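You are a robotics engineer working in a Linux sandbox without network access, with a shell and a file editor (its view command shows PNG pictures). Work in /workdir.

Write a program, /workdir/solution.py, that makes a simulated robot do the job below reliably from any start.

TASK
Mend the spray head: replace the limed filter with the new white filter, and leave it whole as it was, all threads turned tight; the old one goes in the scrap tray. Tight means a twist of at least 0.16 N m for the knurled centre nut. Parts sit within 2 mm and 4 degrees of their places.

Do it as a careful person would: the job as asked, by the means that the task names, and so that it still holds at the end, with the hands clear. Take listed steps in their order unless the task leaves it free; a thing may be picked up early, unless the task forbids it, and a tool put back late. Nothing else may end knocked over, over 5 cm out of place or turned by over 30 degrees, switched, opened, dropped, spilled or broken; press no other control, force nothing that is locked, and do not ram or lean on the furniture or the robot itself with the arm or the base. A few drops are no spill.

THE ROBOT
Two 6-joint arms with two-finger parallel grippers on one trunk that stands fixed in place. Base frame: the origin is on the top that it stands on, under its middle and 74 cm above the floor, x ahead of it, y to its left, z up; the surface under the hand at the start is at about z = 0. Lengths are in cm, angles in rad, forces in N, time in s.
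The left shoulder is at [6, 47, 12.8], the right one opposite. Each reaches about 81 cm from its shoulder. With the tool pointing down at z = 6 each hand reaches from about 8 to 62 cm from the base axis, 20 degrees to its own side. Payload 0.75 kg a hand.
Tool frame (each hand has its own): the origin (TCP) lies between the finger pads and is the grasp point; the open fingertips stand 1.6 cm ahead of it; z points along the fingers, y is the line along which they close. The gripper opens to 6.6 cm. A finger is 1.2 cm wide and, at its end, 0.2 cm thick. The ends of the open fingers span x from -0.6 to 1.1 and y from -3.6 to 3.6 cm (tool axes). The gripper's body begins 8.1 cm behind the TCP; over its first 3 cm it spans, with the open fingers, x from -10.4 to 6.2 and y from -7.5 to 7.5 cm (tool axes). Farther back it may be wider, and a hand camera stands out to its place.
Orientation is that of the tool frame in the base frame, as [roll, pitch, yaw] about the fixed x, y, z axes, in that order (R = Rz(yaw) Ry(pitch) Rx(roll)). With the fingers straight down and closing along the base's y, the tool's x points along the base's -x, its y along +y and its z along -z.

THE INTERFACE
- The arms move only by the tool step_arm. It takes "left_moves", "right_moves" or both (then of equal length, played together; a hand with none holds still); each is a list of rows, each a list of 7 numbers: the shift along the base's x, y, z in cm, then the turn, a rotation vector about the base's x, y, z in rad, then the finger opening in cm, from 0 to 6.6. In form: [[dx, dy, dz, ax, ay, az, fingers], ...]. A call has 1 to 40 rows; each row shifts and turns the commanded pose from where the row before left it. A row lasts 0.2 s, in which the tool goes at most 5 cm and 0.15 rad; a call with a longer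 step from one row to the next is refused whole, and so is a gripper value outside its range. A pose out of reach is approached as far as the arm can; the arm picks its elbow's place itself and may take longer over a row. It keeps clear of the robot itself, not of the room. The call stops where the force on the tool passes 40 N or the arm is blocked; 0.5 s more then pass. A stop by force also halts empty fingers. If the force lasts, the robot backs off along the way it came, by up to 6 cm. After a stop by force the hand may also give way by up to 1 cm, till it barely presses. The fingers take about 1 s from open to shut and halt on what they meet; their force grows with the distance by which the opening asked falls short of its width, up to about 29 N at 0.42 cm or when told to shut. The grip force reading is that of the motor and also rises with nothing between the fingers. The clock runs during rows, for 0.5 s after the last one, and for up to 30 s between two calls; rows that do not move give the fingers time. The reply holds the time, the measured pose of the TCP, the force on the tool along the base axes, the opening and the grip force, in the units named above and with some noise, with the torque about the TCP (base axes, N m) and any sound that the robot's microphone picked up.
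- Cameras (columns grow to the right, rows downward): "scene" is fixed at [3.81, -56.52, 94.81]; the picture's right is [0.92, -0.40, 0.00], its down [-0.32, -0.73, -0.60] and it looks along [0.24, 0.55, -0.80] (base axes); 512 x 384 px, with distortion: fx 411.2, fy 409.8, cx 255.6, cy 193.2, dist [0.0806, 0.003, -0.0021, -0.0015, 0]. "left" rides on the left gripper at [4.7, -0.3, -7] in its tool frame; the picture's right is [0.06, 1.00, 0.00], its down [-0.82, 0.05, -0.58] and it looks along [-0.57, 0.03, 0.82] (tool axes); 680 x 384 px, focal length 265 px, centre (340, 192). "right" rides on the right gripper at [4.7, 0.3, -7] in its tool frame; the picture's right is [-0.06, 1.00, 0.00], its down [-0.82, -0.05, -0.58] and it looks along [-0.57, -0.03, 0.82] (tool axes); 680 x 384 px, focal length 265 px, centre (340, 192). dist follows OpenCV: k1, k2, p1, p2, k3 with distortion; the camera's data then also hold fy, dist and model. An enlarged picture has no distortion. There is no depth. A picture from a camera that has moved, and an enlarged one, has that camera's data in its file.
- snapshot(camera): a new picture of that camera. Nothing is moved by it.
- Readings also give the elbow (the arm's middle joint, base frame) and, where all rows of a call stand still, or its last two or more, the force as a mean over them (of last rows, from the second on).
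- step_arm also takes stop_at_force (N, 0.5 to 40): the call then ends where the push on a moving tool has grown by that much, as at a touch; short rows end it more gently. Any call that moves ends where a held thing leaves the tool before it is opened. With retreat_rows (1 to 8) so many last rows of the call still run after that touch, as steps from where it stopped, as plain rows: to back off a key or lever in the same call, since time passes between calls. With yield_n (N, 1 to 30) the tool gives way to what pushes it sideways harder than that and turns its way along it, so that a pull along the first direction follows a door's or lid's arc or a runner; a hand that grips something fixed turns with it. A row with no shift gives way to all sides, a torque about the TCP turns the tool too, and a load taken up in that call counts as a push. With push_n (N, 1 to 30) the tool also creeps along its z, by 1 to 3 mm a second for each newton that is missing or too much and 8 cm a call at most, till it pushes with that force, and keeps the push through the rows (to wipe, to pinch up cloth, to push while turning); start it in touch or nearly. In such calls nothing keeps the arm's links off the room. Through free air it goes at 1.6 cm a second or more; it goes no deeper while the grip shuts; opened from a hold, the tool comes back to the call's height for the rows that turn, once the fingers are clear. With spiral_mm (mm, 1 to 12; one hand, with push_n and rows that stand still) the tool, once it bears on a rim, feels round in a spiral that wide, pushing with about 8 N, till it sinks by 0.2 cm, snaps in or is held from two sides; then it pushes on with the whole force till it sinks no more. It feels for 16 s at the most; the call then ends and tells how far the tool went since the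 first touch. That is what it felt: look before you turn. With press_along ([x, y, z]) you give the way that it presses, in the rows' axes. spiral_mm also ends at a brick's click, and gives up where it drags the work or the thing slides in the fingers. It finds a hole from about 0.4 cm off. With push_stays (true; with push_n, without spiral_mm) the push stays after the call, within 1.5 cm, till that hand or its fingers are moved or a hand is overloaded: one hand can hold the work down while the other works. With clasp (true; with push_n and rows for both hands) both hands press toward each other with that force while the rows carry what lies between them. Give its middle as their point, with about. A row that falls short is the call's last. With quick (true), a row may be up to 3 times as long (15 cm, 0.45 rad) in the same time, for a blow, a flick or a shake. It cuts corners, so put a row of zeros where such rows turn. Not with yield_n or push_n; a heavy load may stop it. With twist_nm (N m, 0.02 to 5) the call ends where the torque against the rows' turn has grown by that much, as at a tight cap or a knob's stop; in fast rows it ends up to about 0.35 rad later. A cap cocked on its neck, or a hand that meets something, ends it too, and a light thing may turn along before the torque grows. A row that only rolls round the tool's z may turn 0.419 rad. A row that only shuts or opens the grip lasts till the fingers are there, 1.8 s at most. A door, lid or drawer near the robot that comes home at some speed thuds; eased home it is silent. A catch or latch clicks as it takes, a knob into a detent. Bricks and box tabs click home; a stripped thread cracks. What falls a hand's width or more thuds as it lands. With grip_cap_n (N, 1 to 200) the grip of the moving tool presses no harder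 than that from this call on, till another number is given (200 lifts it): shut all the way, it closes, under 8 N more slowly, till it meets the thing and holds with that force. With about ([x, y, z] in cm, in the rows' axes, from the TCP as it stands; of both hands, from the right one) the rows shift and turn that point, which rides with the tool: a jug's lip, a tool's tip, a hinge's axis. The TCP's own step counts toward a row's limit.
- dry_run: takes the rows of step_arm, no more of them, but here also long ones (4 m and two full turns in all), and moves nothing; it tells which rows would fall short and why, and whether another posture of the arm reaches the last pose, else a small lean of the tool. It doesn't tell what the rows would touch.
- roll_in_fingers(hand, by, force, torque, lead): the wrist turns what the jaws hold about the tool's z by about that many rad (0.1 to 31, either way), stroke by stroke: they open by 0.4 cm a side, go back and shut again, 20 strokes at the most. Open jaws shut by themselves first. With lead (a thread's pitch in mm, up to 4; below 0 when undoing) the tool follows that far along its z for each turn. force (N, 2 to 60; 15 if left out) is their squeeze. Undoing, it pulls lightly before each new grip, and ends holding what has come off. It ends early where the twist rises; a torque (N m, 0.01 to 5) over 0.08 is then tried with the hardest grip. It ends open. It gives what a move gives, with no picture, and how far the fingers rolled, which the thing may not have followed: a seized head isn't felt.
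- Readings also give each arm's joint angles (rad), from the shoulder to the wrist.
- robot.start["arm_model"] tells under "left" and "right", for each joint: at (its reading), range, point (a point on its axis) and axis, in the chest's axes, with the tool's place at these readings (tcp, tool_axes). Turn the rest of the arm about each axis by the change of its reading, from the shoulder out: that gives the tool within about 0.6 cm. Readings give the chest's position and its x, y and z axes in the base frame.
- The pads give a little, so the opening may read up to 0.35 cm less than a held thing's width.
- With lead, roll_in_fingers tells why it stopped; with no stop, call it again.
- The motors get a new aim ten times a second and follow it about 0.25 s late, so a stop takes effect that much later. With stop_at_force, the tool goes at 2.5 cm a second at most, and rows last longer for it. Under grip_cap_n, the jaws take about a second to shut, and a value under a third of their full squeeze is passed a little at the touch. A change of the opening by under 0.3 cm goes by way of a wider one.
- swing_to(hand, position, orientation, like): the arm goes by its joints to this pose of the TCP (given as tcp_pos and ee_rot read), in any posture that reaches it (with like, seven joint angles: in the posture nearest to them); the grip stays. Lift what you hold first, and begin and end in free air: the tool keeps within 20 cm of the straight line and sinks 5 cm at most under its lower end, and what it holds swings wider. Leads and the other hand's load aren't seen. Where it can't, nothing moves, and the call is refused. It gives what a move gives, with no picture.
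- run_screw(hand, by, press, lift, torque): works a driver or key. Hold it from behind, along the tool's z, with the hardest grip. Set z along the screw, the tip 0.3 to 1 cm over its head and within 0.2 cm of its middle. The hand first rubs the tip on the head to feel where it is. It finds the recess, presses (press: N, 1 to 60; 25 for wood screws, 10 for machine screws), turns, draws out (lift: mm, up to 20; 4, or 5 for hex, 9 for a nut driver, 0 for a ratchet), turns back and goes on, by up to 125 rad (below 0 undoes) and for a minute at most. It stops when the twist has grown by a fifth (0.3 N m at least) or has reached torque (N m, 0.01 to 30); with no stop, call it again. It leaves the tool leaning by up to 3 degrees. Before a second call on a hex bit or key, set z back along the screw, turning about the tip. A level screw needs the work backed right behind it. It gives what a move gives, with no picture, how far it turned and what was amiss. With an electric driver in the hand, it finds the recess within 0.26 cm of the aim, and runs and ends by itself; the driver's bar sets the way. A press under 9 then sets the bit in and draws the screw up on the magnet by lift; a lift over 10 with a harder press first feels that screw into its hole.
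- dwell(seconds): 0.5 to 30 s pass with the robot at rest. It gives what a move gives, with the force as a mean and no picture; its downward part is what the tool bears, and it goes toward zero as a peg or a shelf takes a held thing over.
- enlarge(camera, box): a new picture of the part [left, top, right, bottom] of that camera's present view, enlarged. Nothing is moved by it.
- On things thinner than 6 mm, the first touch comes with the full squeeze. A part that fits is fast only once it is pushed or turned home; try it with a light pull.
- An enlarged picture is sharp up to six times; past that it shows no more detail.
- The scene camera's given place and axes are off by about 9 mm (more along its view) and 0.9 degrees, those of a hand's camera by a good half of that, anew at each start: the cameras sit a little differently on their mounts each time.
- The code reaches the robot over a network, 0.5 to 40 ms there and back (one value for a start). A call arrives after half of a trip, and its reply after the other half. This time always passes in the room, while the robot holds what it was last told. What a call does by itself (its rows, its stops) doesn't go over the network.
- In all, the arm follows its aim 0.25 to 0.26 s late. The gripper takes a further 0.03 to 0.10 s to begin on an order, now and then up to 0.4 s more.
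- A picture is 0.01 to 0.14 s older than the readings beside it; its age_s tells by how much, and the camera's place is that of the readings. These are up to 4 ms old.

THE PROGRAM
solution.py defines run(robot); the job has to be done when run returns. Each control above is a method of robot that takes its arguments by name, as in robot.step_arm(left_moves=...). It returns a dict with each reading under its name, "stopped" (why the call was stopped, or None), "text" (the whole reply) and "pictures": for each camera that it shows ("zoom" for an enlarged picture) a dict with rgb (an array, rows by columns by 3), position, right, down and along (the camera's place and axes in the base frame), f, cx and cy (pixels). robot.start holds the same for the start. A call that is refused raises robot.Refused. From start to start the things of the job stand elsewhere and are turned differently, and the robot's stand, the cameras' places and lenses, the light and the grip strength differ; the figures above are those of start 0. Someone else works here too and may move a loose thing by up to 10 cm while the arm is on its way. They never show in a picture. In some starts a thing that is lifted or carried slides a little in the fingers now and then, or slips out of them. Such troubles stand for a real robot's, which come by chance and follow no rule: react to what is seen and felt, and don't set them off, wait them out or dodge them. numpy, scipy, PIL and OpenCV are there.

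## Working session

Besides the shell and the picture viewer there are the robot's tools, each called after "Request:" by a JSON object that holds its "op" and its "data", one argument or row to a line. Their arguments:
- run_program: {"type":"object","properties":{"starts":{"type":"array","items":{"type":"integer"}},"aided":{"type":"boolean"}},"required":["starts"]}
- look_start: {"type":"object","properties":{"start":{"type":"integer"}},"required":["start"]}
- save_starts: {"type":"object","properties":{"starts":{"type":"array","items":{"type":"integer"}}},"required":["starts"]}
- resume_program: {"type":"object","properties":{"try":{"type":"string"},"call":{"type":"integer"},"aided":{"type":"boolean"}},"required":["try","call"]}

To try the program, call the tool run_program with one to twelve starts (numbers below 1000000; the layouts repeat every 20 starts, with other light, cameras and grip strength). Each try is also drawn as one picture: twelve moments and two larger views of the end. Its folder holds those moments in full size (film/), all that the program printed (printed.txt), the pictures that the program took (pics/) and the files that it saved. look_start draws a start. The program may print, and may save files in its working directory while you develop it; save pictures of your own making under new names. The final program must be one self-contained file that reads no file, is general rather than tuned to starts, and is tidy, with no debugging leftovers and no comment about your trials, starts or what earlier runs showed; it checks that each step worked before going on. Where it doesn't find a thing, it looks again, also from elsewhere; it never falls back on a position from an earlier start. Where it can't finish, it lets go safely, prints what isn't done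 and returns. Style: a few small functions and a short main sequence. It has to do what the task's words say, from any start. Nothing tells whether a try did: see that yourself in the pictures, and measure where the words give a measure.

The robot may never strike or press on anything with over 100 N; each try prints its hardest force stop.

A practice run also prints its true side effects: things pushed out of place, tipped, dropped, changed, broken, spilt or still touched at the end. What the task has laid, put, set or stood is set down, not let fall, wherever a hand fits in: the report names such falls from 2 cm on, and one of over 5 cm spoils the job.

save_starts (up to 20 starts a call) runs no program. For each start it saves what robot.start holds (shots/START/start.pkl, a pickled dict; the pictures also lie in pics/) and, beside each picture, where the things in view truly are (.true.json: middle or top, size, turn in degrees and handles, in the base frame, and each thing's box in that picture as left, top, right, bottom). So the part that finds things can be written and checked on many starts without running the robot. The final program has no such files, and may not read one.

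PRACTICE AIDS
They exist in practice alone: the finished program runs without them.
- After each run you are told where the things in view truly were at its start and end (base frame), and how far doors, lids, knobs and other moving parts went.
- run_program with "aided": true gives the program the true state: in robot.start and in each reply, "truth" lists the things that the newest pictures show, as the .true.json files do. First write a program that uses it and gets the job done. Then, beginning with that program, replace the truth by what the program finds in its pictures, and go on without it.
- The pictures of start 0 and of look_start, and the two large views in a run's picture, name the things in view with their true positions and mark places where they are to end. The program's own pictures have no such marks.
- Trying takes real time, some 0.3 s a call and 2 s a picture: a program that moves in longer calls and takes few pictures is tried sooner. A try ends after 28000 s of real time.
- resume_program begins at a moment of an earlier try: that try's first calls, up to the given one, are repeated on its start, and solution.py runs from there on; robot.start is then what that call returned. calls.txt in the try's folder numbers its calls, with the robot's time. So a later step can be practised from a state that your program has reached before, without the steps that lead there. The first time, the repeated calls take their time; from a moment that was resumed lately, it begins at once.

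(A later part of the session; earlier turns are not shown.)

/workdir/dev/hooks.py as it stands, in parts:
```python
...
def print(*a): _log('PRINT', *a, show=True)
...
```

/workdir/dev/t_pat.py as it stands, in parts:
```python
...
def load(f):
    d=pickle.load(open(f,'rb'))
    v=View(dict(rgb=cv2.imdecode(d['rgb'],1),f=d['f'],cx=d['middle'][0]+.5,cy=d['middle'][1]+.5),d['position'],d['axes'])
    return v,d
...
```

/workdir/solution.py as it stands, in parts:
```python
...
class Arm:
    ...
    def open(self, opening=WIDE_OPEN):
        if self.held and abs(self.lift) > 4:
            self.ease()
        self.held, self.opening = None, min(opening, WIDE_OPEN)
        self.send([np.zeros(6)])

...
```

Request:
{"op": "run_program", "data": {
  "starts": [268,269,270,271,272,273,274,275,276,277,278,279]
}}

```text
start 268: the program ran to its end; ended at 529 s after 429 calls; force stops 0; side effects: none; picture: runs/058_start268/film.png
truly, at the start (base frame, cm): white filter middle [33.8, 17.1, 1.3], turned -125.0 degrees; chrome shell middle [30.8, 4.0, 9.3], turned -90.0 degrees; spray rose middle [30.8, 4.0, 11.1], turned -90.0 degrees; knurled centre nut middle [30.8, 4.0, 12.5], turned -90.0 degrees; scrap tray top [26.9, -19.3, 0.4], turned -112.0 degrees; scrap tray middle [26.9, -19.3, 1.5], turned -112.0 degrees; leaflet middle [53.7, 3.0, 13.3], turned -95.0 degrees
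truly, at the end (base frame, cm): white filter middle [30.8, 4.1, 9.1], turned -133.0 degrees; chrome shell middle [30.8, 3.9, 9.3], turned -90.0 degrees; spray rose middle [30.8, 4.1, 11.1], turned -91.0 degrees; knurled centre nut middle [30.8, 4.0, 12.5], turned -9.0 degrees; limed filter middle [26.3, -19.6, 1.7], turned -61.0 degrees; scrap tray top [26.9, -19.3, 0.4], turned -112.0 degrees; scrap tray middle [26.9, -19.3, 1.5], turned -112.0 degrees; descaler carton middle [61.8, 61.0, 3.0], turned -85.0 degrees
The spray head is mended; the wrist read a twist of 0.30 N m on the nut.

start 269: the program ran to its end; ended at 517 s after 440 calls; force stops 0; side effects: none; picture: runs/058_start269/film.png
truly, at the start (base frame, cm): white filter middle [17.6, 1.1, 1.3], turned 15.0 degrees; chrome shell middle [20.8, 9.0, 9.3], turned -90.0 degrees; spray rose middle [20.8, 9.0, 11.1], turned -90.0 degrees; knurled centre nut middle [20.8, 9.0, 12.5], turned -90.0 degrees; scrap tray top [18.1, -9.8, 0.4], turned 163.0 degrees; leaflet middle [47.9, 5.3, 13.3], turned -94.0 degrees; scrap tray middle [18.1, -9.8, 1.5], turned 163.0 degrees
truly, at the end (base frame, cm): chrome shell middle [20.8, 8.9, 9.3], turned -91.0 degrees; spray rose middle [20.8, 8.9, 11.1], turned -91.0 degrees; knurled centre nut middle [20.8, 9.0, 12.5], turned -17.0 degrees; limed filter middle [18.3, -10.0, 1.7], turned -90.0 degrees; scrap tray top [18.1, -9.8, 0.4], turned 163.0 degrees; descaler carton middle [51.8, 66.0, 3.0], turned -85.0 degrees
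The spray head is mended; the wrist read a twist of 0.32 N m on the nut.

start 270: the program ran to its end; ended at 499 s after 413 calls; force stops 0; side effects: none; picture: runs/058_start270/film.png
truly, at the start (base frame, cm): white filter middle [32.9, 21.6, 1.3], turned -18.0 degrees; chrome shell middle [20.8, 14.0, 9.3], turned -90.0 degrees; spray rose middle [20.8, 14.0, 11.1], turned -90.0 degrees; knurled centre nut middle [20.8, 14.0, 12.5], turned -90.0 degrees; scrap tray top [20.9, -7.1, 0.4], turned -82.0 degrees; leaflet middle [50.0, 21.9, 13.3], turned -90.0 degrees; descaler carton middle [51.8, 71.0, 3.0], turned -85.0 degrees
truly, at the end (base frame, cm): white filter middle [20.8, 14.0, 9.1], turned -17.0 degrees; chrome shell middle [20.8, 14.0, 9.3], turned -90.0 degrees; spray rose middle [20.8, 13.9, 11.1], turned -91.0 degrees; knurled centre nut middle [20.8, 14.0, 12.5], turned -6.0 degrees; limed filter middle [21.0, -7.5, 1.7], turned -90.0 degrees; scrap tray top [20.9, -7.1, 0.4], turned -82.0 degrees; leaflet middle [50.0, 21.9, 13.3], turned -90.0 degrees; descaler carton middle [51.8, 71.0, 3.0], turned -85.0 degrees
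The spray head is mended; the wrist read a twist of 0.30 N m on the nut.

start 271: the program ran to its end; ended at 516 s after 442 calls; force stops 0; side effects: none; picture: runs/058_start271/film.png
truly, at the start (base frame, cm): white filter middle [13.2, 17.2, 1.3], turned 15.0 degrees; chrome shell middle [20.8, 9.0, 9.3], turned -90.0 degrees; spray rose middle [20.8, 9.0, 11.1], turned -90.0 degrees; knurled centre nut middle [20.8, 9.0, 12.5], turned -90.0 degrees; scrap tray top [23.4, -20.5, 0.4], turned -51.0 degrees; leaflet middle [40.9, 20.9, 13.3], turned -86.0 degrees; scrap tray middle [23.4, -20.5, 1.5], turned -51.0 degrees
truly, at the end (base frame, cm): chrome shell middle [20.9, 8.9, 9.3], turned -90.0 degrees; spray rose middle [20.8, 8.9, 11.1], turned -90.0 degrees; knurled centre nut middle [20.8, 9.0, 12.5], turned -15.0 degrees; limed filter middle [23.2, -20.3, 1.7], turned -90.0 degrees; scrap tray top [23.4, -20.5, 0.4], turned -51.0 degrees; leaflet middle [40.9, 20.9, 13.3], turned -86.0 degrees; scrap tray middle [23.4, -20.5, 1.5], turned -51.0 degrees; descaler carton middle [51.8, 66.0, 3.0], turned -85.0 degrees
The spray head is mended; the wrist read a twist of 0.32 N m on the nut.

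start 272: the program ran to its end; ended at 552 s after 454 calls; force stops 0; side effects: none; picture: runs/058_start272/film.png
truly, at the start (base frame, cm): white filter middle [24.2, -5.1, 1.3], turned -24.0 degrees; chrome shell middle [20.8, 9.0, 9.3], turned -90.0 degrees; spray rose middle [20.8, 9.0, 11.1], turned -90.0 degrees; knurled centre nut middle [20.8, 9.0, 12.5], turned -90.0 degrees; scrap tray top [12.9, -13.7, 0.4], turned -111.0 degrees; leaflet middle [48.5, 12.0, 13.3], turned -80.0 degrees; scrap tray middle [12.9, -13.7, 1.5], turned -111.0 degrees
truly, at the end (base frame, cm): chrome shell middle [20.9, 9.0, 9.3], turned -91.0 degrees; spray rose middle [20.8, 9.0, 11.1], turned -91.0 degrees; knurled centre nut middle [20.8, 9.0, 12.5], turned -5.0 degrees; limed filter middle [12.3, -12.9, 1.7], turned -90.0 degrees; scrap tray top [12.9, -13.7, 0.4], turned -111.0 degrees; descaler carton middle [51.8, 66.0, 3.0], turned -85.0 degrees; leaflet middle [48.5, 12.0, 13.3], turned -80.0 degrees; scrap tray middle [12.9, -13.7, 1.5], turned -111.0 degrees
The spray head is mended; the wrist read a twist of 0.30 N m on the nut.

start 273: the program ran to its end; ended at 531 s after 452 calls; force stops 0; side effects: none; picture: runs/058_start273/film.png
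truly, at the start (base frame, cm): white filter middle [25.3, -7.4, 1.3], turned 170.0 degrees; chrome shell middle [30.8, 9.0, 9.3], turned -90.0 degrees; spray rose middle [30.8, 9.0, 11.1], turned -90.0 degrees; knurled centre nut middle [30.8, 9.0, 12.5], turned -90.0 degrees; scrap tray top [39.2, -11.4, 0.4], turned -16.0 degrees; scrap tray middle [39.2, -11.4, 1.5], turned -16.0 degrees; leaflet middle [60.3, 7.4, 13.3], turned -88.0 degrees
truly, at the end (base frame, cm): chrome shell middle [30.8, 9.0, 9.3], turned -91.0 degrees; spray rose middle [30.8, 8.9, 11.1], turned -92.0 degrees; knurled centre nut middle [30.8, 9.0, 12.5], turned -5.0 degrees; limed filter middle [39.3, -11.1, 1.7], turned -90.0 degrees; scrap tray top [39.2, -11.4, 0.4], turned -16.0 degrees
The spray head is mended; the wrist read a twist of 0.32 N m on the nut.

start 274: the program ran to its end; ended at 504 s after 434 calls; force stops 0; side effects: none; picture: runs/058_start274/film.png
truly, at the start (base frame, cm): white filter middle [15.4, 9.0, 1.3], turned 172.0 degrees; chrome shell middle [20.8, 19.0, 9.3], turned -90.0 degrees; spray rose middle [20.8, 19.0, 11.1], turned -90.0 degrees; knurled centre nut middle [20.8, 19.0, 12.5], turned -90.0 degrees; scrap tray top [21.1, -12.6, 0.4], turned 96.0 degrees; leaflet middle [47.9, 12.2, 13.3], turned -91.0 degrees
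truly, at the end (base frame, cm): chrome shell middle [20.9, 18.9, 9.3], turned -91.0 degrees; spray rose middle [20.8, 19.0, 11.1], turned -92.0 degrees; knurled centre nut middle [20.8, 19.0, 12.5], turned -7.0 degrees; limed filter middle [21.3, -12.4, 1.7], turned -91.0 degrees; scrap tray top [21.1, -12.6, 0.4], turned 96.0 degrees; scrap tray middle [21.1, -12.6, 1.5], turned 96.0 degrees; leaflet middle [47.9, 12.2, 13.3], turned -91.0 degrees; descaler carton middle [51.8, 76.0, 3.0], turned -85.0 degrees
The spray head is mended; the wrist read a twist of 0.32 N m on the nut.

start 275: the program ran to its end; ended at 517 s after 426 calls; force stops 0; side effects: none; picture: runs/058_start275/film.png
truly, at the start (base frame, cm): white filter middle [17.5, 0.0, 1.3], turned 115.0 degrees; chrome shell middle [15.8, 14.0, 9.3], turned -90.0 degrees; spray rose middle [15.8, 14.0, 11.1], turned -90.0 degrees; knurled centre nut middle [15.8, 14.0, 12.5], turned -90.0 degrees; scrap tray top [15.3, -11.5, 0.4], turned -85.0 degrees; leaflet middle [41.1, 23.6, 13.3], turned -94.0 degrees
truly, at the end (base frame, cm): chrome shell middle [15.8, 14.1, 9.3], turned -91.0 degrees; spray rose middle [15.8, 13.9, 11.1], turned -91.0 degrees; knurled centre nut middle [15.8, 14.0, 12.5], turned -19.0 degrees; limed filter middle [14.6, -11.3, 1.7], turned -55.0 degrees; scrap tray top [15.3, -11.5, 0.4], turned -85.0 degrees; leaflet middle [41.1, 23.6, 13.3], turned -94.0 degrees; descaler carton middle [46.8, 71.0, 3.0], turned -85.0 degrees
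The spray head is mended; the wrist read a twist of 0.32 N m on the nut.

start 276: the program ran to its end; ended at 554 s after 464 calls; force stops 0; side effects: none; picture: runs/058_start276/film.png
truly, at the start (base frame, cm): white filter middle [28.2, -4.9, 1.3], turned 21.0 degrees; chrome shell middle [30.8, 14.0, 9.3], turned -90.0 degrees; spray rose middle [30.8, 14.0, 11.1], turned -90.0 degrees; knurled centre nut middle [30.8, 14.0, 12.5], turned -90.0 degrees; scrap tray top [24.7, -20.1, 0.4], turned -86.0 degrees; scrap tray middle [24.7, -20.1, 1.5], turned -86.0 degrees; leaflet middle [54.2, 17.6, 13.3], turned -74.0 degrees
truly, at the end (base frame, cm): white filter middle [30.8, 14.0, 9.1], turned 20.0 degrees; chrome shell middle [30.8, 14.0, 9.3], turned -90.0 degrees; spray rose middle [30.8, 13.9, 11.1], turned -91.0 degrees; knurled centre nut middle [30.8, 14.0, 12.5], turned 0.0 degrees; limed filter middle [24.9, -20.7, 1.7], turned -90.0 degrees; scrap tray top [24.7, -20.1, 0.4], turned -86.0 degrees; scrap tray middle [24.7, -20.1, 1.5], turned -86.0 degrees; leaflet middle [54.2, 17.6, 13.3], turned -74.0 degrees
Trouble: the new filter is not where it was.
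The spray head is mended; the wrist read a twist of 0.30 N m on the nut.

start 277: the program ran to its end; ended at 537 s after 442 calls; force stops 0; side effects: none; picture: runs/058_start277/film.png
truly, at the start (base frame, cm): white filter middle [38.2, -6.7, 1.3], turned -173.0 degrees; chrome shell middle [30.8, 14.0, 9.3], turned -90.0 degrees; spray rose middle [30.8, 14.0, 11.1], turned -90.0 degrees; knurled centre nut middle [30.8, 14.0, 12.5], turned -90.0 degrees; scrap tray top [21.3, 3.0, 0.4], turned 105.0 degrees; scrap tray middle [21.3, 3.0, 1.5], turned 105.0 degrees; leaflet middle [52.1, 17.6, 13.3], turned -92.0 degrees
truly, at the end (base frame, cm): white filter middle [30.8, 14.0, 9.1], turned -156.0 degrees; chrome shell middle [30.8, 13.9, 9.3], turned -98.0 degrees; spray rose middle [30.8, 13.9, 11.1], turned -91.0 degrees; knurled centre nut middle [30.8, 14.0, 12.5], turned 6.0 degrees; limed filter middle [21.0, 3.1, 1.7], turned -90.0 degrees; scrap tray top [21.3, 3.0, 0.4], turned 105.0 degrees; leaflet middle [52.1, 17.6, 13.3], turned -92.0 degrees
Trouble: the new filter is not where it was.
The spray head is mended; the wrist read a twist of 0.32 N m on the nut.

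start 278: the program ran to its end; ended at 542 s after 452 calls; force stops 0; side effects: none; picture: runs/058_start278/film.png
truly, at the start (base frame, cm): white filter middle [13.9, -5.3, 1.3], turned -99.0 degrees; chrome shell middle [25.8, 9.0, 9.3], turned -90.0 degrees; spray rose middle [25.8, 9.0, 11.1], turned -90.0 degrees; knurled centre nut middle [25.8, 9.0, 12.5], turned -90.0 degrees; scrap tray top [26.3, -12.9, 0.4], turned -55.0 degrees; scrap tray middle [26.3, -12.9, 1.5], turned -55.0 degrees; leaflet middle [53.5, 1.4, 13.3], turned -86.0 degrees
truly, at the end (base frame, cm): chrome shell middle [25.9, 9.0, 9.3], turned -91.0 degrees; spray rose middle [25.9, 9.0, 11.1], turned -91.0 degrees; knurled centre nut middle [25.8, 9.0, 12.5], turned -7.0 degrees; limed filter middle [26.0, -12.9, 1.7], turned -90.0 degrees; scrap tray top [26.3, -12.9, 0.4], turned -55.0 degrees; descaler carton middle [56.8, 66.0, 3.0], turned -85.0 degrees; scrap tray middle [26.3, -12.9, 1.5], turned -55.0 degrees
The spray head is mended; the wrist read a twist of 0.30 N m on the nut.

start 279: the program ran to its end; ended at 460 s after 392 calls; force stops 0; side effects: none; picture: runs/058_start279/film.png
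truly, at the start (base frame, cm): white filter middle [12.4, 5.7, 1.3], turned 18.0 degrees; chrome shell middle [30.8, 19.0, 9.3], turned -90.0 degrees; spray rose middle [30.8, 19.0, 11.1], turned -90.0 degrees; knurled centre nut middle [30.8, 19.0, 12.5], turned -90.0 degrees; scrap tray top [25.5, -1.4, 0.4], turned -124.0 degrees; leaflet middle [52.9, 14.3, 13.3], turned -86.0 degrees
truly, at the end (base frame, cm): chrome shell middle [30.8, 19.1, 9.3], turned -97.0 degrees; spray rose middle [30.8, 19.1, 11.1], turned -91.0 degrees; knurled centre nut middle [30.8, 19.0, 12.5], turned -12.0 degrees; limed filter middle [25.0, -1.9, 1.7], turned -91.0 degrees; scrap tray top [25.5, -1.4, 0.4], turned -124.0 degrees
The spray head is mended; the wrist read a twist of 0.30 N m on the nut.
```

```bash
cd /workdir; cp solution.py solution_final_058.py; cp -r src src_bak_058; for r in 057_start244 057_start248; do f=$(find runs/$r -name log.txt); echo $r; grep -E "best_yaw left shell|plan_grip left shell|TRUTH chrome shell|upright left .* shell|grip left shell" $f | cut -c1-200; done
python3 - <<'E'
import glob,json,numpy as np
from PIL import Image, ImageDraw
W=Image.new('RGB',(4*400,3*226))
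for i,s in enumerate(range(268,280)):
    best=None
    for p in sorted(glob.glob(f'runs/058_start{s}/pics/*_zoom.png'))[::-1]:
        j=json.load(open(p[:-3]+'json')); im=np.asarray(Image.open(p).convert('RGB')).astype(float)
        if 22<j['position'][2]<23.8 and j['f']>700:
            c=im[130:250,280:400]; cy=((c[...,2]>c[...,0]*1.5)&(c[...,1]>c[...,0]*1.3)).mean()
            if cy>0.25: best=p; break
    print(s,best)
    if best:
        im=Image.open(best).convert('RGB').resize((400,226)); ImageDraw.Draw(im).text((3,3),f'{s} {best[-12:]}',fill=(255,255,0)); W.paste(im,(i%4*400,i//4*226))
W.save('pics/m.png')
E
```

```text
057_start244
 141.6 #106       best_yaw left shell [30.5  13.75 10.5 ] 6.6 (0.0, 0.5999999999999996)
 141.6 #106     plan_grip left shell (0.0, 6.6, 2.7)
 143.3 #107       best_yaw left shell [30.5  13.75 10.5 ] 6.6 (0.0, 0.5999999999999996)
 143.3 #107     plan_grip left shell (0.0, 6.6, 2.7)
 153.4 #119     grip left shell -> None tcp [30.69 13.7  10.47] tilt [-0.1  0.1] Fz 0.3 Tz -0.02 gap 5.28 q6 0.97
 153.4 #120     upright left -0.0010876905845951612 shell tilt [0. 0.] foot in tool [0.13 0.02 2.89] bias [0. 0. 0.] foot [30.56 13.72  7.58] Fz 0.3
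 157.1 #123     best_yaw left shell [31.  29.5  2.7] 6.3 (0.0, 3.8777829283789247)
 159.4 #125       TRUTH chrome shell [30.8, 14.0, 9.3] -> [31.0, 29.5, 17.3] tilt 0 yaw -90.0
 159.4 #125     upright left 0.0 shell tilt [0. 0.] foot in tool [0.25 0.05 2.64] bias [ 0.07 -0.03 -0.22] foot [30.84 29.47 15.89] Fz 1.7
 174.6 #139     TRUTH chrome shell [31.0, 29.5, 17.3] -> [31.3, 29.6, 1.5] tilt 0 yaw -90.0
 234.9 #206       best_yaw left shell [31.07 29.45  2.7 ] 6.6 (0.0, 3.678123673901923)
 234.9 #206     plan_grip left shell (0.0, 6.6, 2.7)
 239.9 #211       best_yaw left shell [31.08 29.47  2.72] 6.6 (0.0, 3.6950056632252357)
 239.9 #211     plan_grip left shell (0.0, 6.6, 2.7)
 251.2 #223     grip left shell -> None tcp [31.4  29.38  2.59] tilt [-0.   0.2] Fz 0.0 Tz 0.01 gap 5.26 q6 0.65
 256.7 #228       TRUTH chrome shell [31.3, 29.6, 1.5] -> [30.5, 14.1, 17.4] tilt 0 yaw -96.0
 256.7 #228     upright left -0.0021588798455537007 shell tilt [0. 0.] foot in tool [0.27 0.04 2.64] bias [ 0.07 -0.03 -0.22] foot [30.25 13.97 15.93] Fz -2.7
 268.8 #242       TRUTH chrome shell [30.5, 14.1, 17.4] -> [30.8, 14.0, 9.3] tilt 0 yaw -96.0
 268.8 #242     upright left -0.0021588798455537007 shell tilt [0. 0.] foot in tool [0.27 0.05 2.64] bias [ 0.07 -0.03 -0.22] foot [30.53 13.74  7.77] Fz 12.7
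057_start248
 170.9 #130       best_yaw left shell [30.53  3.7  10.5 ] 6.6 (0.0, 0.5999999999999996)
 170.9 #130     plan_grip left shell (0.0, 6.6, 2.7)
 172.9 #131       best_yaw left shell [30.53  3.7  10.5 ] 6.6 (0.0, 0.5999999999999996)
 172.9 #131     plan_grip left shell (0.0, 6.6, 2.7)
 183.1 #141     grip left shell -> None tcp [30.8   3.62 10.74] tilt [-0.4  0.3] Fz 0.0 Tz 0.01 gap 5.27 q6 1.07
 183.1 #142     upright left 0.0006955115204308389 shell tilt [0. 0.] foot in tool [0.14 0.01 3.18] bias [0. 0. 0.] foot [30.67  3.63  7.56] Fz 0.0
 187.0 #145     best_yaw left shell [16.  20.5  2.7] 6.3 (0.0, 3.099381152816109)
 189.8 #147       TRUTH chrome shell [30.8, 3.9, 9.3] -> [16.2, 20.7, 17.1] tilt 0 yaw -90.0
 189.8 #147     upright left 0.0 shell tilt [0. 0.] foot in tool [0.32 0.08 2.93] bias [ 0.14 -0.07 -0.24] foot [15.82 20.33 15.73] Fz 1.9
 207.6 #163     TRUTH chrome shell [16.2, 20.7, 17.1] -> [16.4, 20.7, 1.5] tilt 0 yaw -90.0
 339.0 #279       best_yaw left shell [16.05 20.41  2.7 ] 6.6 (0.0, 2.908792008302265)
 339.0 #279     plan_grip left shell (0.0, 6.6, 2.7)
 344.6 #284       best_yaw left shell [16.08 20.3   2.71] 6.6 (0.0, 2.8132435836968503)
 344.6 #284     plan_grip left shell (0.0, 6.6, 2.7)
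 348.9 #289     TRUTH chrome shell [16.4, 20.7, 1.5] -> [12.5, 26.1, 1.5] tilt 0 yaw -88.0
 357.2 #298   TRUTH chrome shell [12.5, 26.1, 1.5] -> [12.0, 26.9, 1.5] tilt 0 yaw -88.0
 359.7 #300       best_yaw left shell [11.66 26.38  2.74] 6.6 (0.0, 8.274537144340767)
 359.7 #300     plan_grip left shell (0.0, 6.6, 2.7)
 360.9 #302       best_yaw left shell [11.69 26.47  2.75] 6.6 (0.0, 8.319258934878778)
 360.9 #302     plan_grip left shell (0.0, 6.6, 2.7)
 373.8 #316     grip left shell -> None tcp [12.03 26.47  2.59] tilt [ 0.  -0.1] Fz 0.2 Tz -0.04 gap 5.27 q6 1.29
 380.2 #321       TRUTH chrome shell [12.0, 26.9, 1.5] -> [30.4, 4.0, 17.6] tilt 0 yaw -87.0
 380.2 #321     upright left 0.0015032746696796702 shell tilt [0. 0.] foot in tool [0.39 0.09 2.43] bias [ 0.14 -0.07 -0.24] foot [30.02  3.82 16.07] Fz -3.7
 395.9 #337       TRUTH chrome shell [30.4, 4.0, 17.6] -> [30.9, 3.8, 9.8] tilt 1 yaw -87.0
 395.9 #337     upright left 0.0015032746696796702 shell tilt [0. 0.] foot in tool [0.32 0.06 2.41] bias [ 0.14 -0.07 -0.24] foot [30.64  3.57  8.26] Fz 13.5
 409.7 #339       TRUTH chrome shell [30.9, 3.8, 9.8] -> [30.7, 4.1, 9.3] tilt 1 yaw -86.0
 409.7 #339     upright left 0.0015032746696796702 shell tilt [0. 0.] foot in tool [0.32 0.04 2.11] bias [ 0.14 -0.07 -0.24] foot [30.43  3.81  7.84] Fz 4.7
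 637.4 #509   TRUTH chrome shell [30.8, 4.0, 9.3] -> [30.8, 4.0, 9.3] tilt 0 yaw -87.0
268 runs/058_start268/pics/280_zoom.png
269 runs/058_start269/pics/294_zoom.png
270 runs/058_start270/pics/277_zoom.png
271 runs/058_start271/pics/304_zoom.png
272 runs/058_start272/pics/292_zoom.png
273 runs/058_start273/pics/317_zoom.png
274 runs/058_start274/pics/296_zoom.png
275 runs/058_start275/pics/285_zoom.png
276 runs/058_start276/pics/331_zoom.png
277 runs/058_start277/pics/311_zoom.png
278 None
279 runs/058_start279/pics/247_zoom.png
```

View /workdir/pics/m.png

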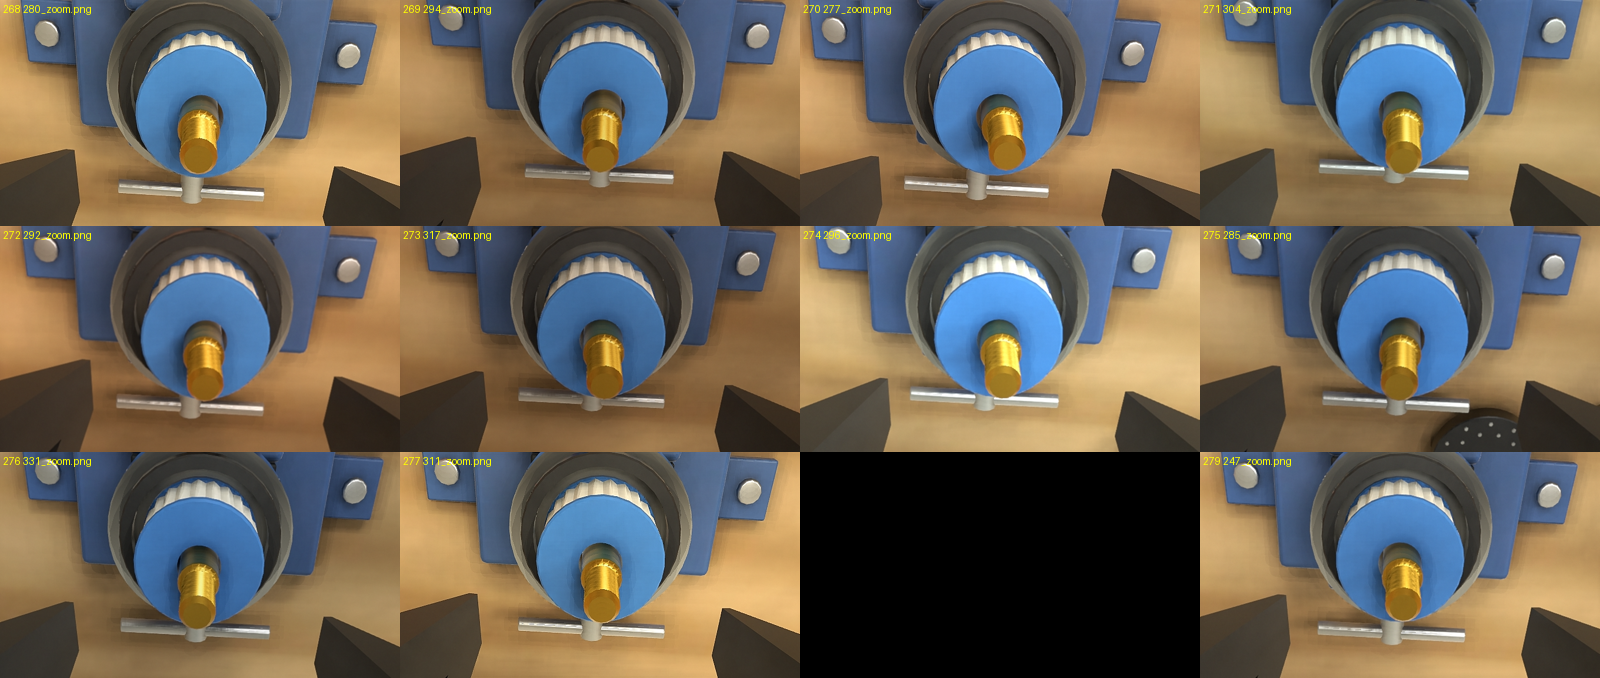

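View /workdir/runs/058_start278/film.png

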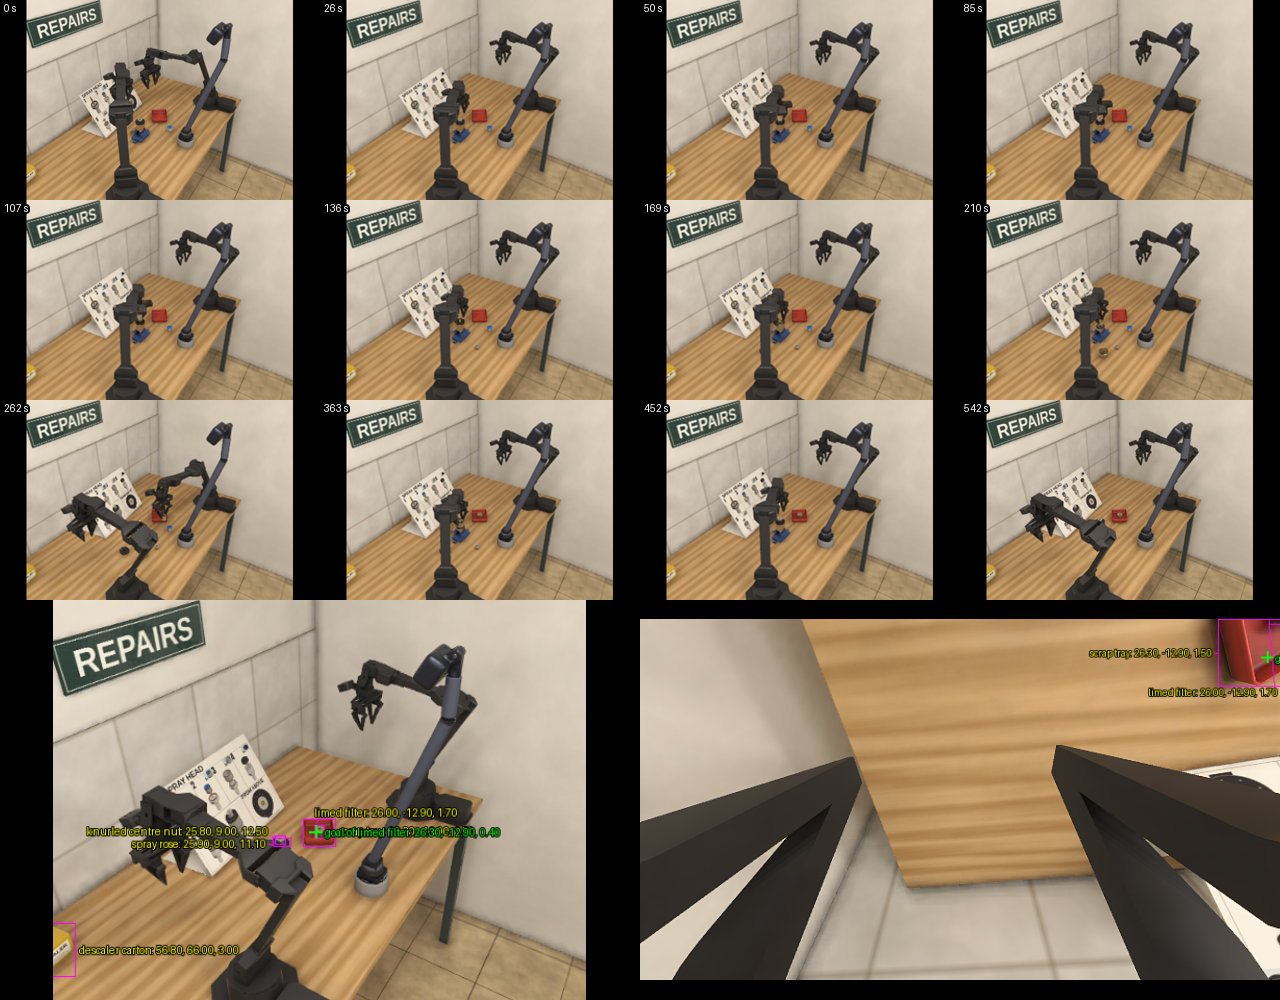

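Request:
{"op": "run_program", "data": {
  "starts": [280,281,282,283,284,285,286,287]
}}

```text
start 280: the program ran to its end; ended at 527 s after 439 calls; force stops 0; side effects: none; picture: runs/059_start280/film.png
truly, at the start (base frame, cm): white filter middle [30.4, 3.5, 1.3], turned -171.0 degrees; chrome shell middle [30.8, 19.0, 9.3], turned -90.0 degrees; spray rose middle [30.8, 19.0, 11.1], turned -90.0 degrees; knurled centre nut middle [30.8, 19.0, 12.5], turned -90.0 degrees; scrap tray top [21.0, -8.6, 0.4], turned -115.0 degrees; leaflet middle [59.9, 22.5, 13.3], turned -83.0 degrees
truly, at the end (base frame, cm): white filter middle [30.9, 19.0, 9.1], turned -158.0 degrees; chrome shell middle [30.8, 18.9, 9.3], turned -90.0 degrees; spray rose middle [30.8, 19.0, 11.1], turned -91.0 degrees; knurled centre nut middle [30.8, 19.0, 12.5], turned 1.0 degrees; limed filter middle [20.4, -8.7, 1.7], turned -90.0 degrees; scrap tray top [21.0, -8.6, 0.4], turned -115.0 degrees; leaflet middle [59.9, 22.5, 13.3], turned -83.0 degrees
Trouble: the limed filter is not where it was.
The spray head is mended; the wrist read a twist of 0.30 N m on the nut.

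start 281: the program ran to its end; ended at 548 s after 447 calls; force stops 0; side effects: none; picture: runs/059_start281/film.png
truly, at the start (base frame, cm): white filter middle [26.0, 3.1, 1.3], turned -175.0 degrees; chrome shell middle [20.8, -1.0, 9.3], turned -90.0 degrees; spray rose middle [20.8, -1.0, 11.1], turned -90.0 degrees; knurled centre nut middle [20.8, -1.0, 12.5], turned -90.0 degrees; scrap tray top [15.4, -26.9, 0.4], turned -101.0 degrees; descaler carton middle [51.8, 56.0, 3.0], turned -85.0 degrees; scrap tray middle [15.4, -26.9, 1.5], turned -101.0 degrees; leaflet middle [39.3, 8.7, 13.3], turned -91.0 degrees
truly, at the end (base frame, cm): chrome shell middle [20.7, -1.0, 9.3], turned 113.0 degrees; spray rose middle [20.8, -1.0, 11.1], turned -90.0 degrees; knurled centre nut middle [20.8, -1.0, 12.5], turned -2.0 degrees; limed filter middle [15.3, -26.8, 1.7], turned -90.0 degrees; scrap tray top [15.4, -26.8, 0.4], turned -101.0 degrees; scrap tray middle [15.4, -26.8, 1.5], turned -101.0 degrees; descaler carton middle [51.8, 56.0, 3.0], turned -85.0 degrees; leaflet middle [39.3, 8.7, 13.3], turned -91.0 degrees
Trouble: the shell is not where it was.
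The spray head is mended; the wrist read a twist of 0.31 N m on the nut.

start 282: the program ran to its end; ended at 549 s after 458 calls; force stops 0; side effects: none; picture: runs/059_start282/film.png
truly, at the start (base frame, cm): white filter middle [22.2, -10.2, 1.3], turned 72.0 degrees; chrome shell middle [20.8, 4.0, 9.3], turned -90.0 degrees; spray rose middle [20.8, 4.0, 11.1], turned -90.0 degrees; knurled centre nut middle [20.8, 4.0, 12.5], turned -90.0 degrees; scrap tray top [8.3, -14.7, 0.4], turned 114.0 degrees; leaflet middle [48.0, -2.1, 13.3], turned -100.0 degrees; scrap tray middle [8.3, -14.7, 1.5], turned 114.0 degrees
truly, at the end (base frame, cm): white filter middle [20.8, 4.0, 9.1], turned 73.0 degrees; chrome shell middle [20.9, 3.9, 9.3], turned -91.0 degrees; spray rose middle [20.8, 3.9, 11.1], turned -92.0 degrees; knurled centre nut middle [20.8, 4.0, 12.5], turned -9.0 degrees; limed filter middle [8.7, -14.4, 1.7], turned -108.0 degrees; scrap tray top [8.2, -14.7, 0.4], turned 114.0 degrees; descaler carton middle [51.8, 61.0, 3.0], turned -85.0 degrees
The spray head is mended; the wrist read a twist of 0.32 N m on the nut.

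start 283: the program ran to its end; ended at 528 s after 444 calls; force stops 0; side effects: none; picture: runs/059_start283/film.png
truly, at the start (base frame, cm): white filter middle [11.1, 3.9, 1.3], turned -155.0 degrees; chrome shell middle [20.8, 4.0, 9.3], turned -90.0 degrees; spray rose middle [20.8, 4.0, 11.1], turned -90.0 degrees; knurled centre nut middle [20.8, 4.0, 12.5], turned -90.0 degrees; scrap tray top [21.1, -19.4, 0.4], turned 19.0 degrees; leaflet middle [41.6, 3.9, 13.3], turned -90.0 degrees; scrap tray middle [21.1, -19.4, 1.5], turned 19.0 degrees
truly, at the end (base frame, cm): chrome shell middle [20.9, 3.9, 9.3], turned -91.0 degrees; spray rose middle [20.9, 4.0, 11.1], turned -91.0 degrees; knurled centre nut middle [20.8, 4.0, 12.5], turned -15.0 degrees; limed filter middle [20.6, -19.1, 1.7], turned -90.0 degrees; scrap tray top [21.1, -19.3, 0.4], turned 19.0 degrees; descaler carton middle [51.8, 61.0, 3.0], turned -85.0 degrees; scrap tray middle [21.1, -19.3, 1.5], turned 19.0 degrees
The spray head is mended; the wrist read a twist of 0.30 N m on the nut.

start 284: the program ran to its end; ended at 456 s after 396 calls; force stops 0; side effects: none; picture: runs/059_start284/film.png
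truly, at the start (base frame, cm): white filter middle [9.2, 7.6, 1.3], turned 3.0 degrees; chrome shell middle [30.8, 14.0, 9.3], turned -90.0 degrees; spray rose middle [30.8, 14.0, 11.1], turned -90.0 degrees; knurled centre nut middle [30.8, 14.0, 12.5], turned -90.0 degrees; scrap tray top [31.4, 0.7, 0.4], turned -78.0 degrees; leaflet middle [55.1, 17.3, 13.3], turned -87.0 degrees; scrap tray middle [31.4, 0.7, 1.5], turned -78.0 degrees
truly, at the end (base frame, cm): chrome shell middle [30.8, 13.9, 9.3], turned -91.0 degrees; spray rose middle [30.8, 14.1, 11.1], turned -92.0 degrees; knurled centre nut middle [30.8, 14.0, 12.5], turned -8.0 degrees; limed filter middle [32.1, 0.5, 1.7], turned -90.0 degrees; scrap tray top [31.4, 0.6, 0.4], turned -78.0 degrees; leaflet middle [55.1, 17.3, 13.3], turned -87.0 degrees
The spray head is mended; the wrist read a twist of 0.30 N m on the nut.

start 285: the program ran to its end; ended at 556 s after 474 calls; force stops 0; side effects: none; picture: runs/059_start285/film.png
truly, at the start (base frame, cm): white filter middle [23.0, -16.5, 1.3], turned 166.0 degrees; chrome shell middle [20.8, 4.0, 9.3], turned -90.0 degrees; spray rose middle [20.8, 4.0, 11.1], turned -90.0 degrees; knurled centre nut middle [20.8, 4.0, 12.5], turned -90.0 degrees; scrap tray top [18.1, -28.8, 0.4], turned -88.0 degrees; leaflet middle [44.1, -8.4, 13.3], turned -98.0 degrees; scrap tray middle [18.1, -28.8, 1.5], turned -88.0 degrees; descaler carton middle [51.8, 61.0, 3.0], turned -85.0 degrees
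truly, at the end (base frame, cm): chrome shell middle [20.9, 4.1, 9.3], turned -91.0 degrees; spray rose middle [20.8, 4.1, 11.1], turned -92.0 degrees; knurled centre nut middle [20.8, 4.0, 12.5], turned -19.0 degrees; limed filter middle [18.0, -29.2, 1.7], turned -90.0 degrees; scrap tray top [18.1, -28.8, 0.4], turned -88.0 degrees; scrap tray middle [18.1, -28.8, 1.5], turned -88.0 degrees; descaler carton middle [51.8, 61.0, 3.0], turned -85.0 degrees
The spray head is mended; the wrist read a twist of 0.29 N m on the nut.

start 286: the program ran to its end; ended at 492 s after 411 calls; force stops 0; side effects: none; picture: runs/059_start286/film.png
truly, at the start (base frame, cm): white filter middle [16.3, 8.1, 1.3], turned 126.0 degrees; chrome shell middle [25.8, 19.0, 9.3], turned -90.0 degrees; spray rose middle [25.8, 19.0, 11.1], turned -90.0 degrees; knurled centre nut middle [25.8, 19.0, 12.5], turned -90.0 degrees; scrap tray top [18.4, -8.0, 0.4], turned -75.0 degrees; leaflet middle [51.3, 27.7, 13.3], turned -84.0 degrees
truly, at the end (base frame, cm): chrome shell middle [25.8, 18.9, 9.3], turned -91.0 degrees; spray rose middle [25.8, 19.0, 11.1], turned -92.0 degrees; knurled centre nut middle [25.8, 19.0, 12.5], turned -4.0 degrees; limed filter middle [18.2, -8.0, 1.7], turned -91.0 degrees; scrap tray top [18.4, -7.9, 0.4], turned -75.0 degrees; leaflet middle [51.3, 27.7, 13.3], turned -84.0 degrees
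The spray head is mended; the wrist read a twist of 0.29 N m on the nut.

start 287: the program ran to its end; ended at 661 s after 502 calls; force stops 0; side effects: none; picture: runs/059_start287/film.png
truly, at the start (base frame, cm): white filter middle [3.3, -12.5, 1.3], turned -73.0 degrees; chrome shell middle [15.8, 14.0, 9.3], turned -90.0 degrees; spray rose middle [15.8, 14.0, 11.1], turned -90.0 degrees; knurled centre nut middle [15.8, 14.0, 12.5], turned -90.0 degrees; scrap tray top [19.5, -17.0, 0.4], turned -86.0 degrees; leaflet middle [38.7, 15.3, 13.3], turned -107.0 degrees; scrap tray middle [19.5, -17.0, 1.5], turned -86.0 degrees
truly, at the end (base frame, cm): chrome shell middle [15.9, 14.0, 9.3], turned -91.0 degrees; spray rose middle [15.9, 14.0, 11.1], turned -92.0 degrees; knurled centre nut middle [15.8, 14.0, 12.5], turned -22.0 degrees; limed filter middle [20.1, -16.8, 1.7], turned 98.0 degrees; scrap tray top [19.5, -16.9, 0.4], turned -86.0 degrees; leaflet middle [38.7, 15.3, 13.3], turned -107.0 degrees; descaler carton middle [46.8, 71.0, 3.0], turned -85.0 degrees; scrap tray middle [19.5, -16.9, 1.5], turned -86.0 degrees
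Trouble: the new filter is not where it was.
The spray head is mended; the wrist read a twist of 0.30 N m on the nut.
```

```bash
cd /workdir; cmp solution.py solution_final_058.py && echo same; python3 - <<'E'
import glob,json,numpy as np
from PIL import Image, ImageDraw
W=Image.new('RGB',(3*480,3*271))
for i,r in enumerate(['058_start278']+[f'059_start{s}' for s in range(280,288)]):
    best=None
    for p in sorted(glob.glob(f'runs/{r}/pics/*_zoom.png'))[::-1]:
        j=json.load(open(p[:-3]+'json')); im=np.asarray(Image.open(p).convert('RGB')).astype(float)
        if 21.3<j['position'][2]<24.2 and j['f']>700:
            c=im[130:250,280:400]; cy=((c[...,2]>c[...,0]*1.4)&(c[...,1]>c[...,0]*1.2)).mean()
            if cy>0.25: best=p; break
    print(r,best)
    if best:
        im=Image.open(best).convert('RGB').resize((480,271)); ImageDraw.Draw(im).text((3,3),f'{r} {best[-12:]}',fill=(255,255,0)); W.paste(im,(i%3*480,i//3*271))
W.save('pics/m.png')
ps=sorted(glob.glob('runs/059_start281/pics/*_zoom.png'))
ps=[p for p in ps if 295<int(p[-12:-9])<440]
W=Image.new('RGB',(5*340,((len(ps)+4)//5)*192))
for i,p in enumerate(ps):
    im=Image.open(p).convert('RGB').resize((340,192)); ImageDraw.Draw(im).text((3,3),p[-12:],fill=(255,255,0)); W.paste(im,(i%5*340,i//5*192))
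W.save('pics/m281.png'); print(len(ps))
E
```

```text
same
058_start278 runs/058_start278/pics/309_zoom.png
059_start280 runs/059_start280/pics/311_zoom.png
059_start281 runs/059_start281/pics/286_zoom.png
059_start282 runs/059_start282/pics/319_zoom.png
059_start283 runs/059_start283/pics/294_zoom.png
059_start284 runs/059_start284/pics/251_zoom.png
059_start285 runs/059_start285/pics/332_zoom.png
059_start286 runs/059_start286/pics/278_zoom.png
059_start287 runs/059_start287/pics/362_zoom.png
21
```

View /workdir/pics/m.png

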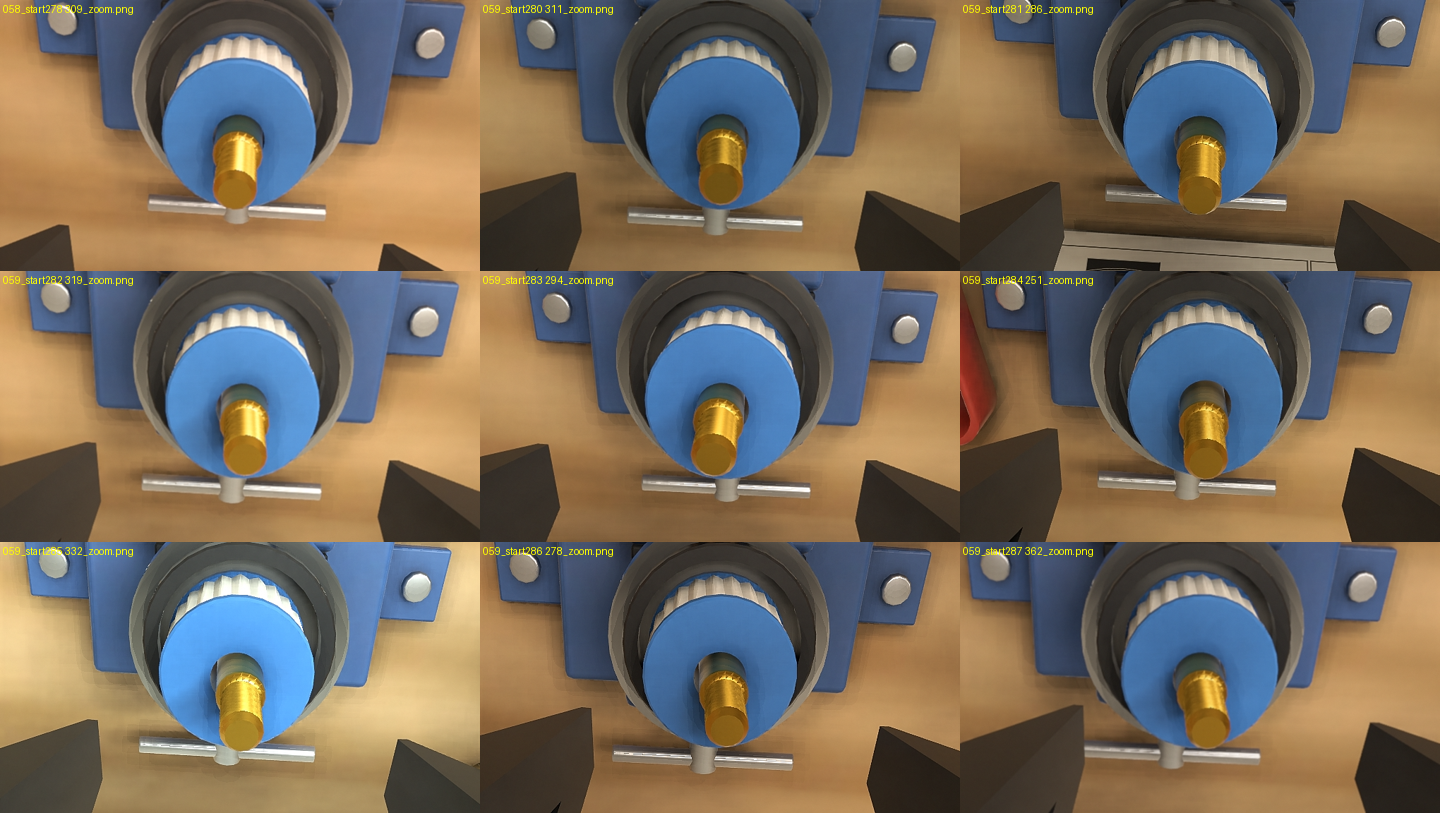

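View /workdir/pics/m281.png

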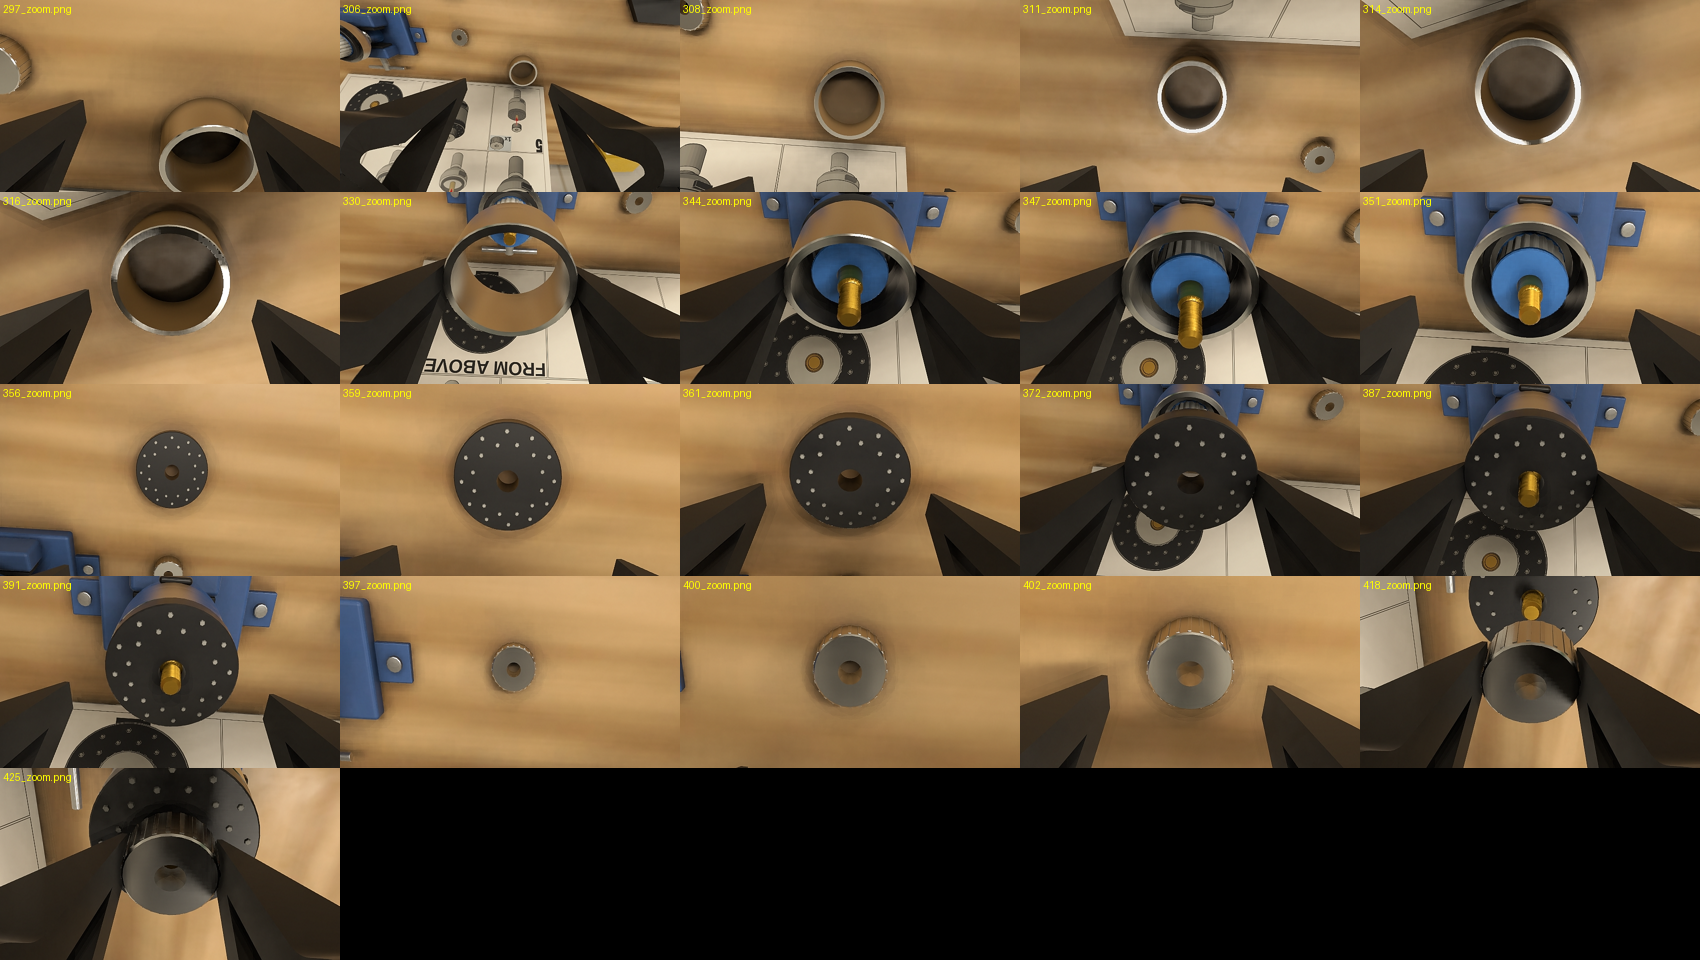

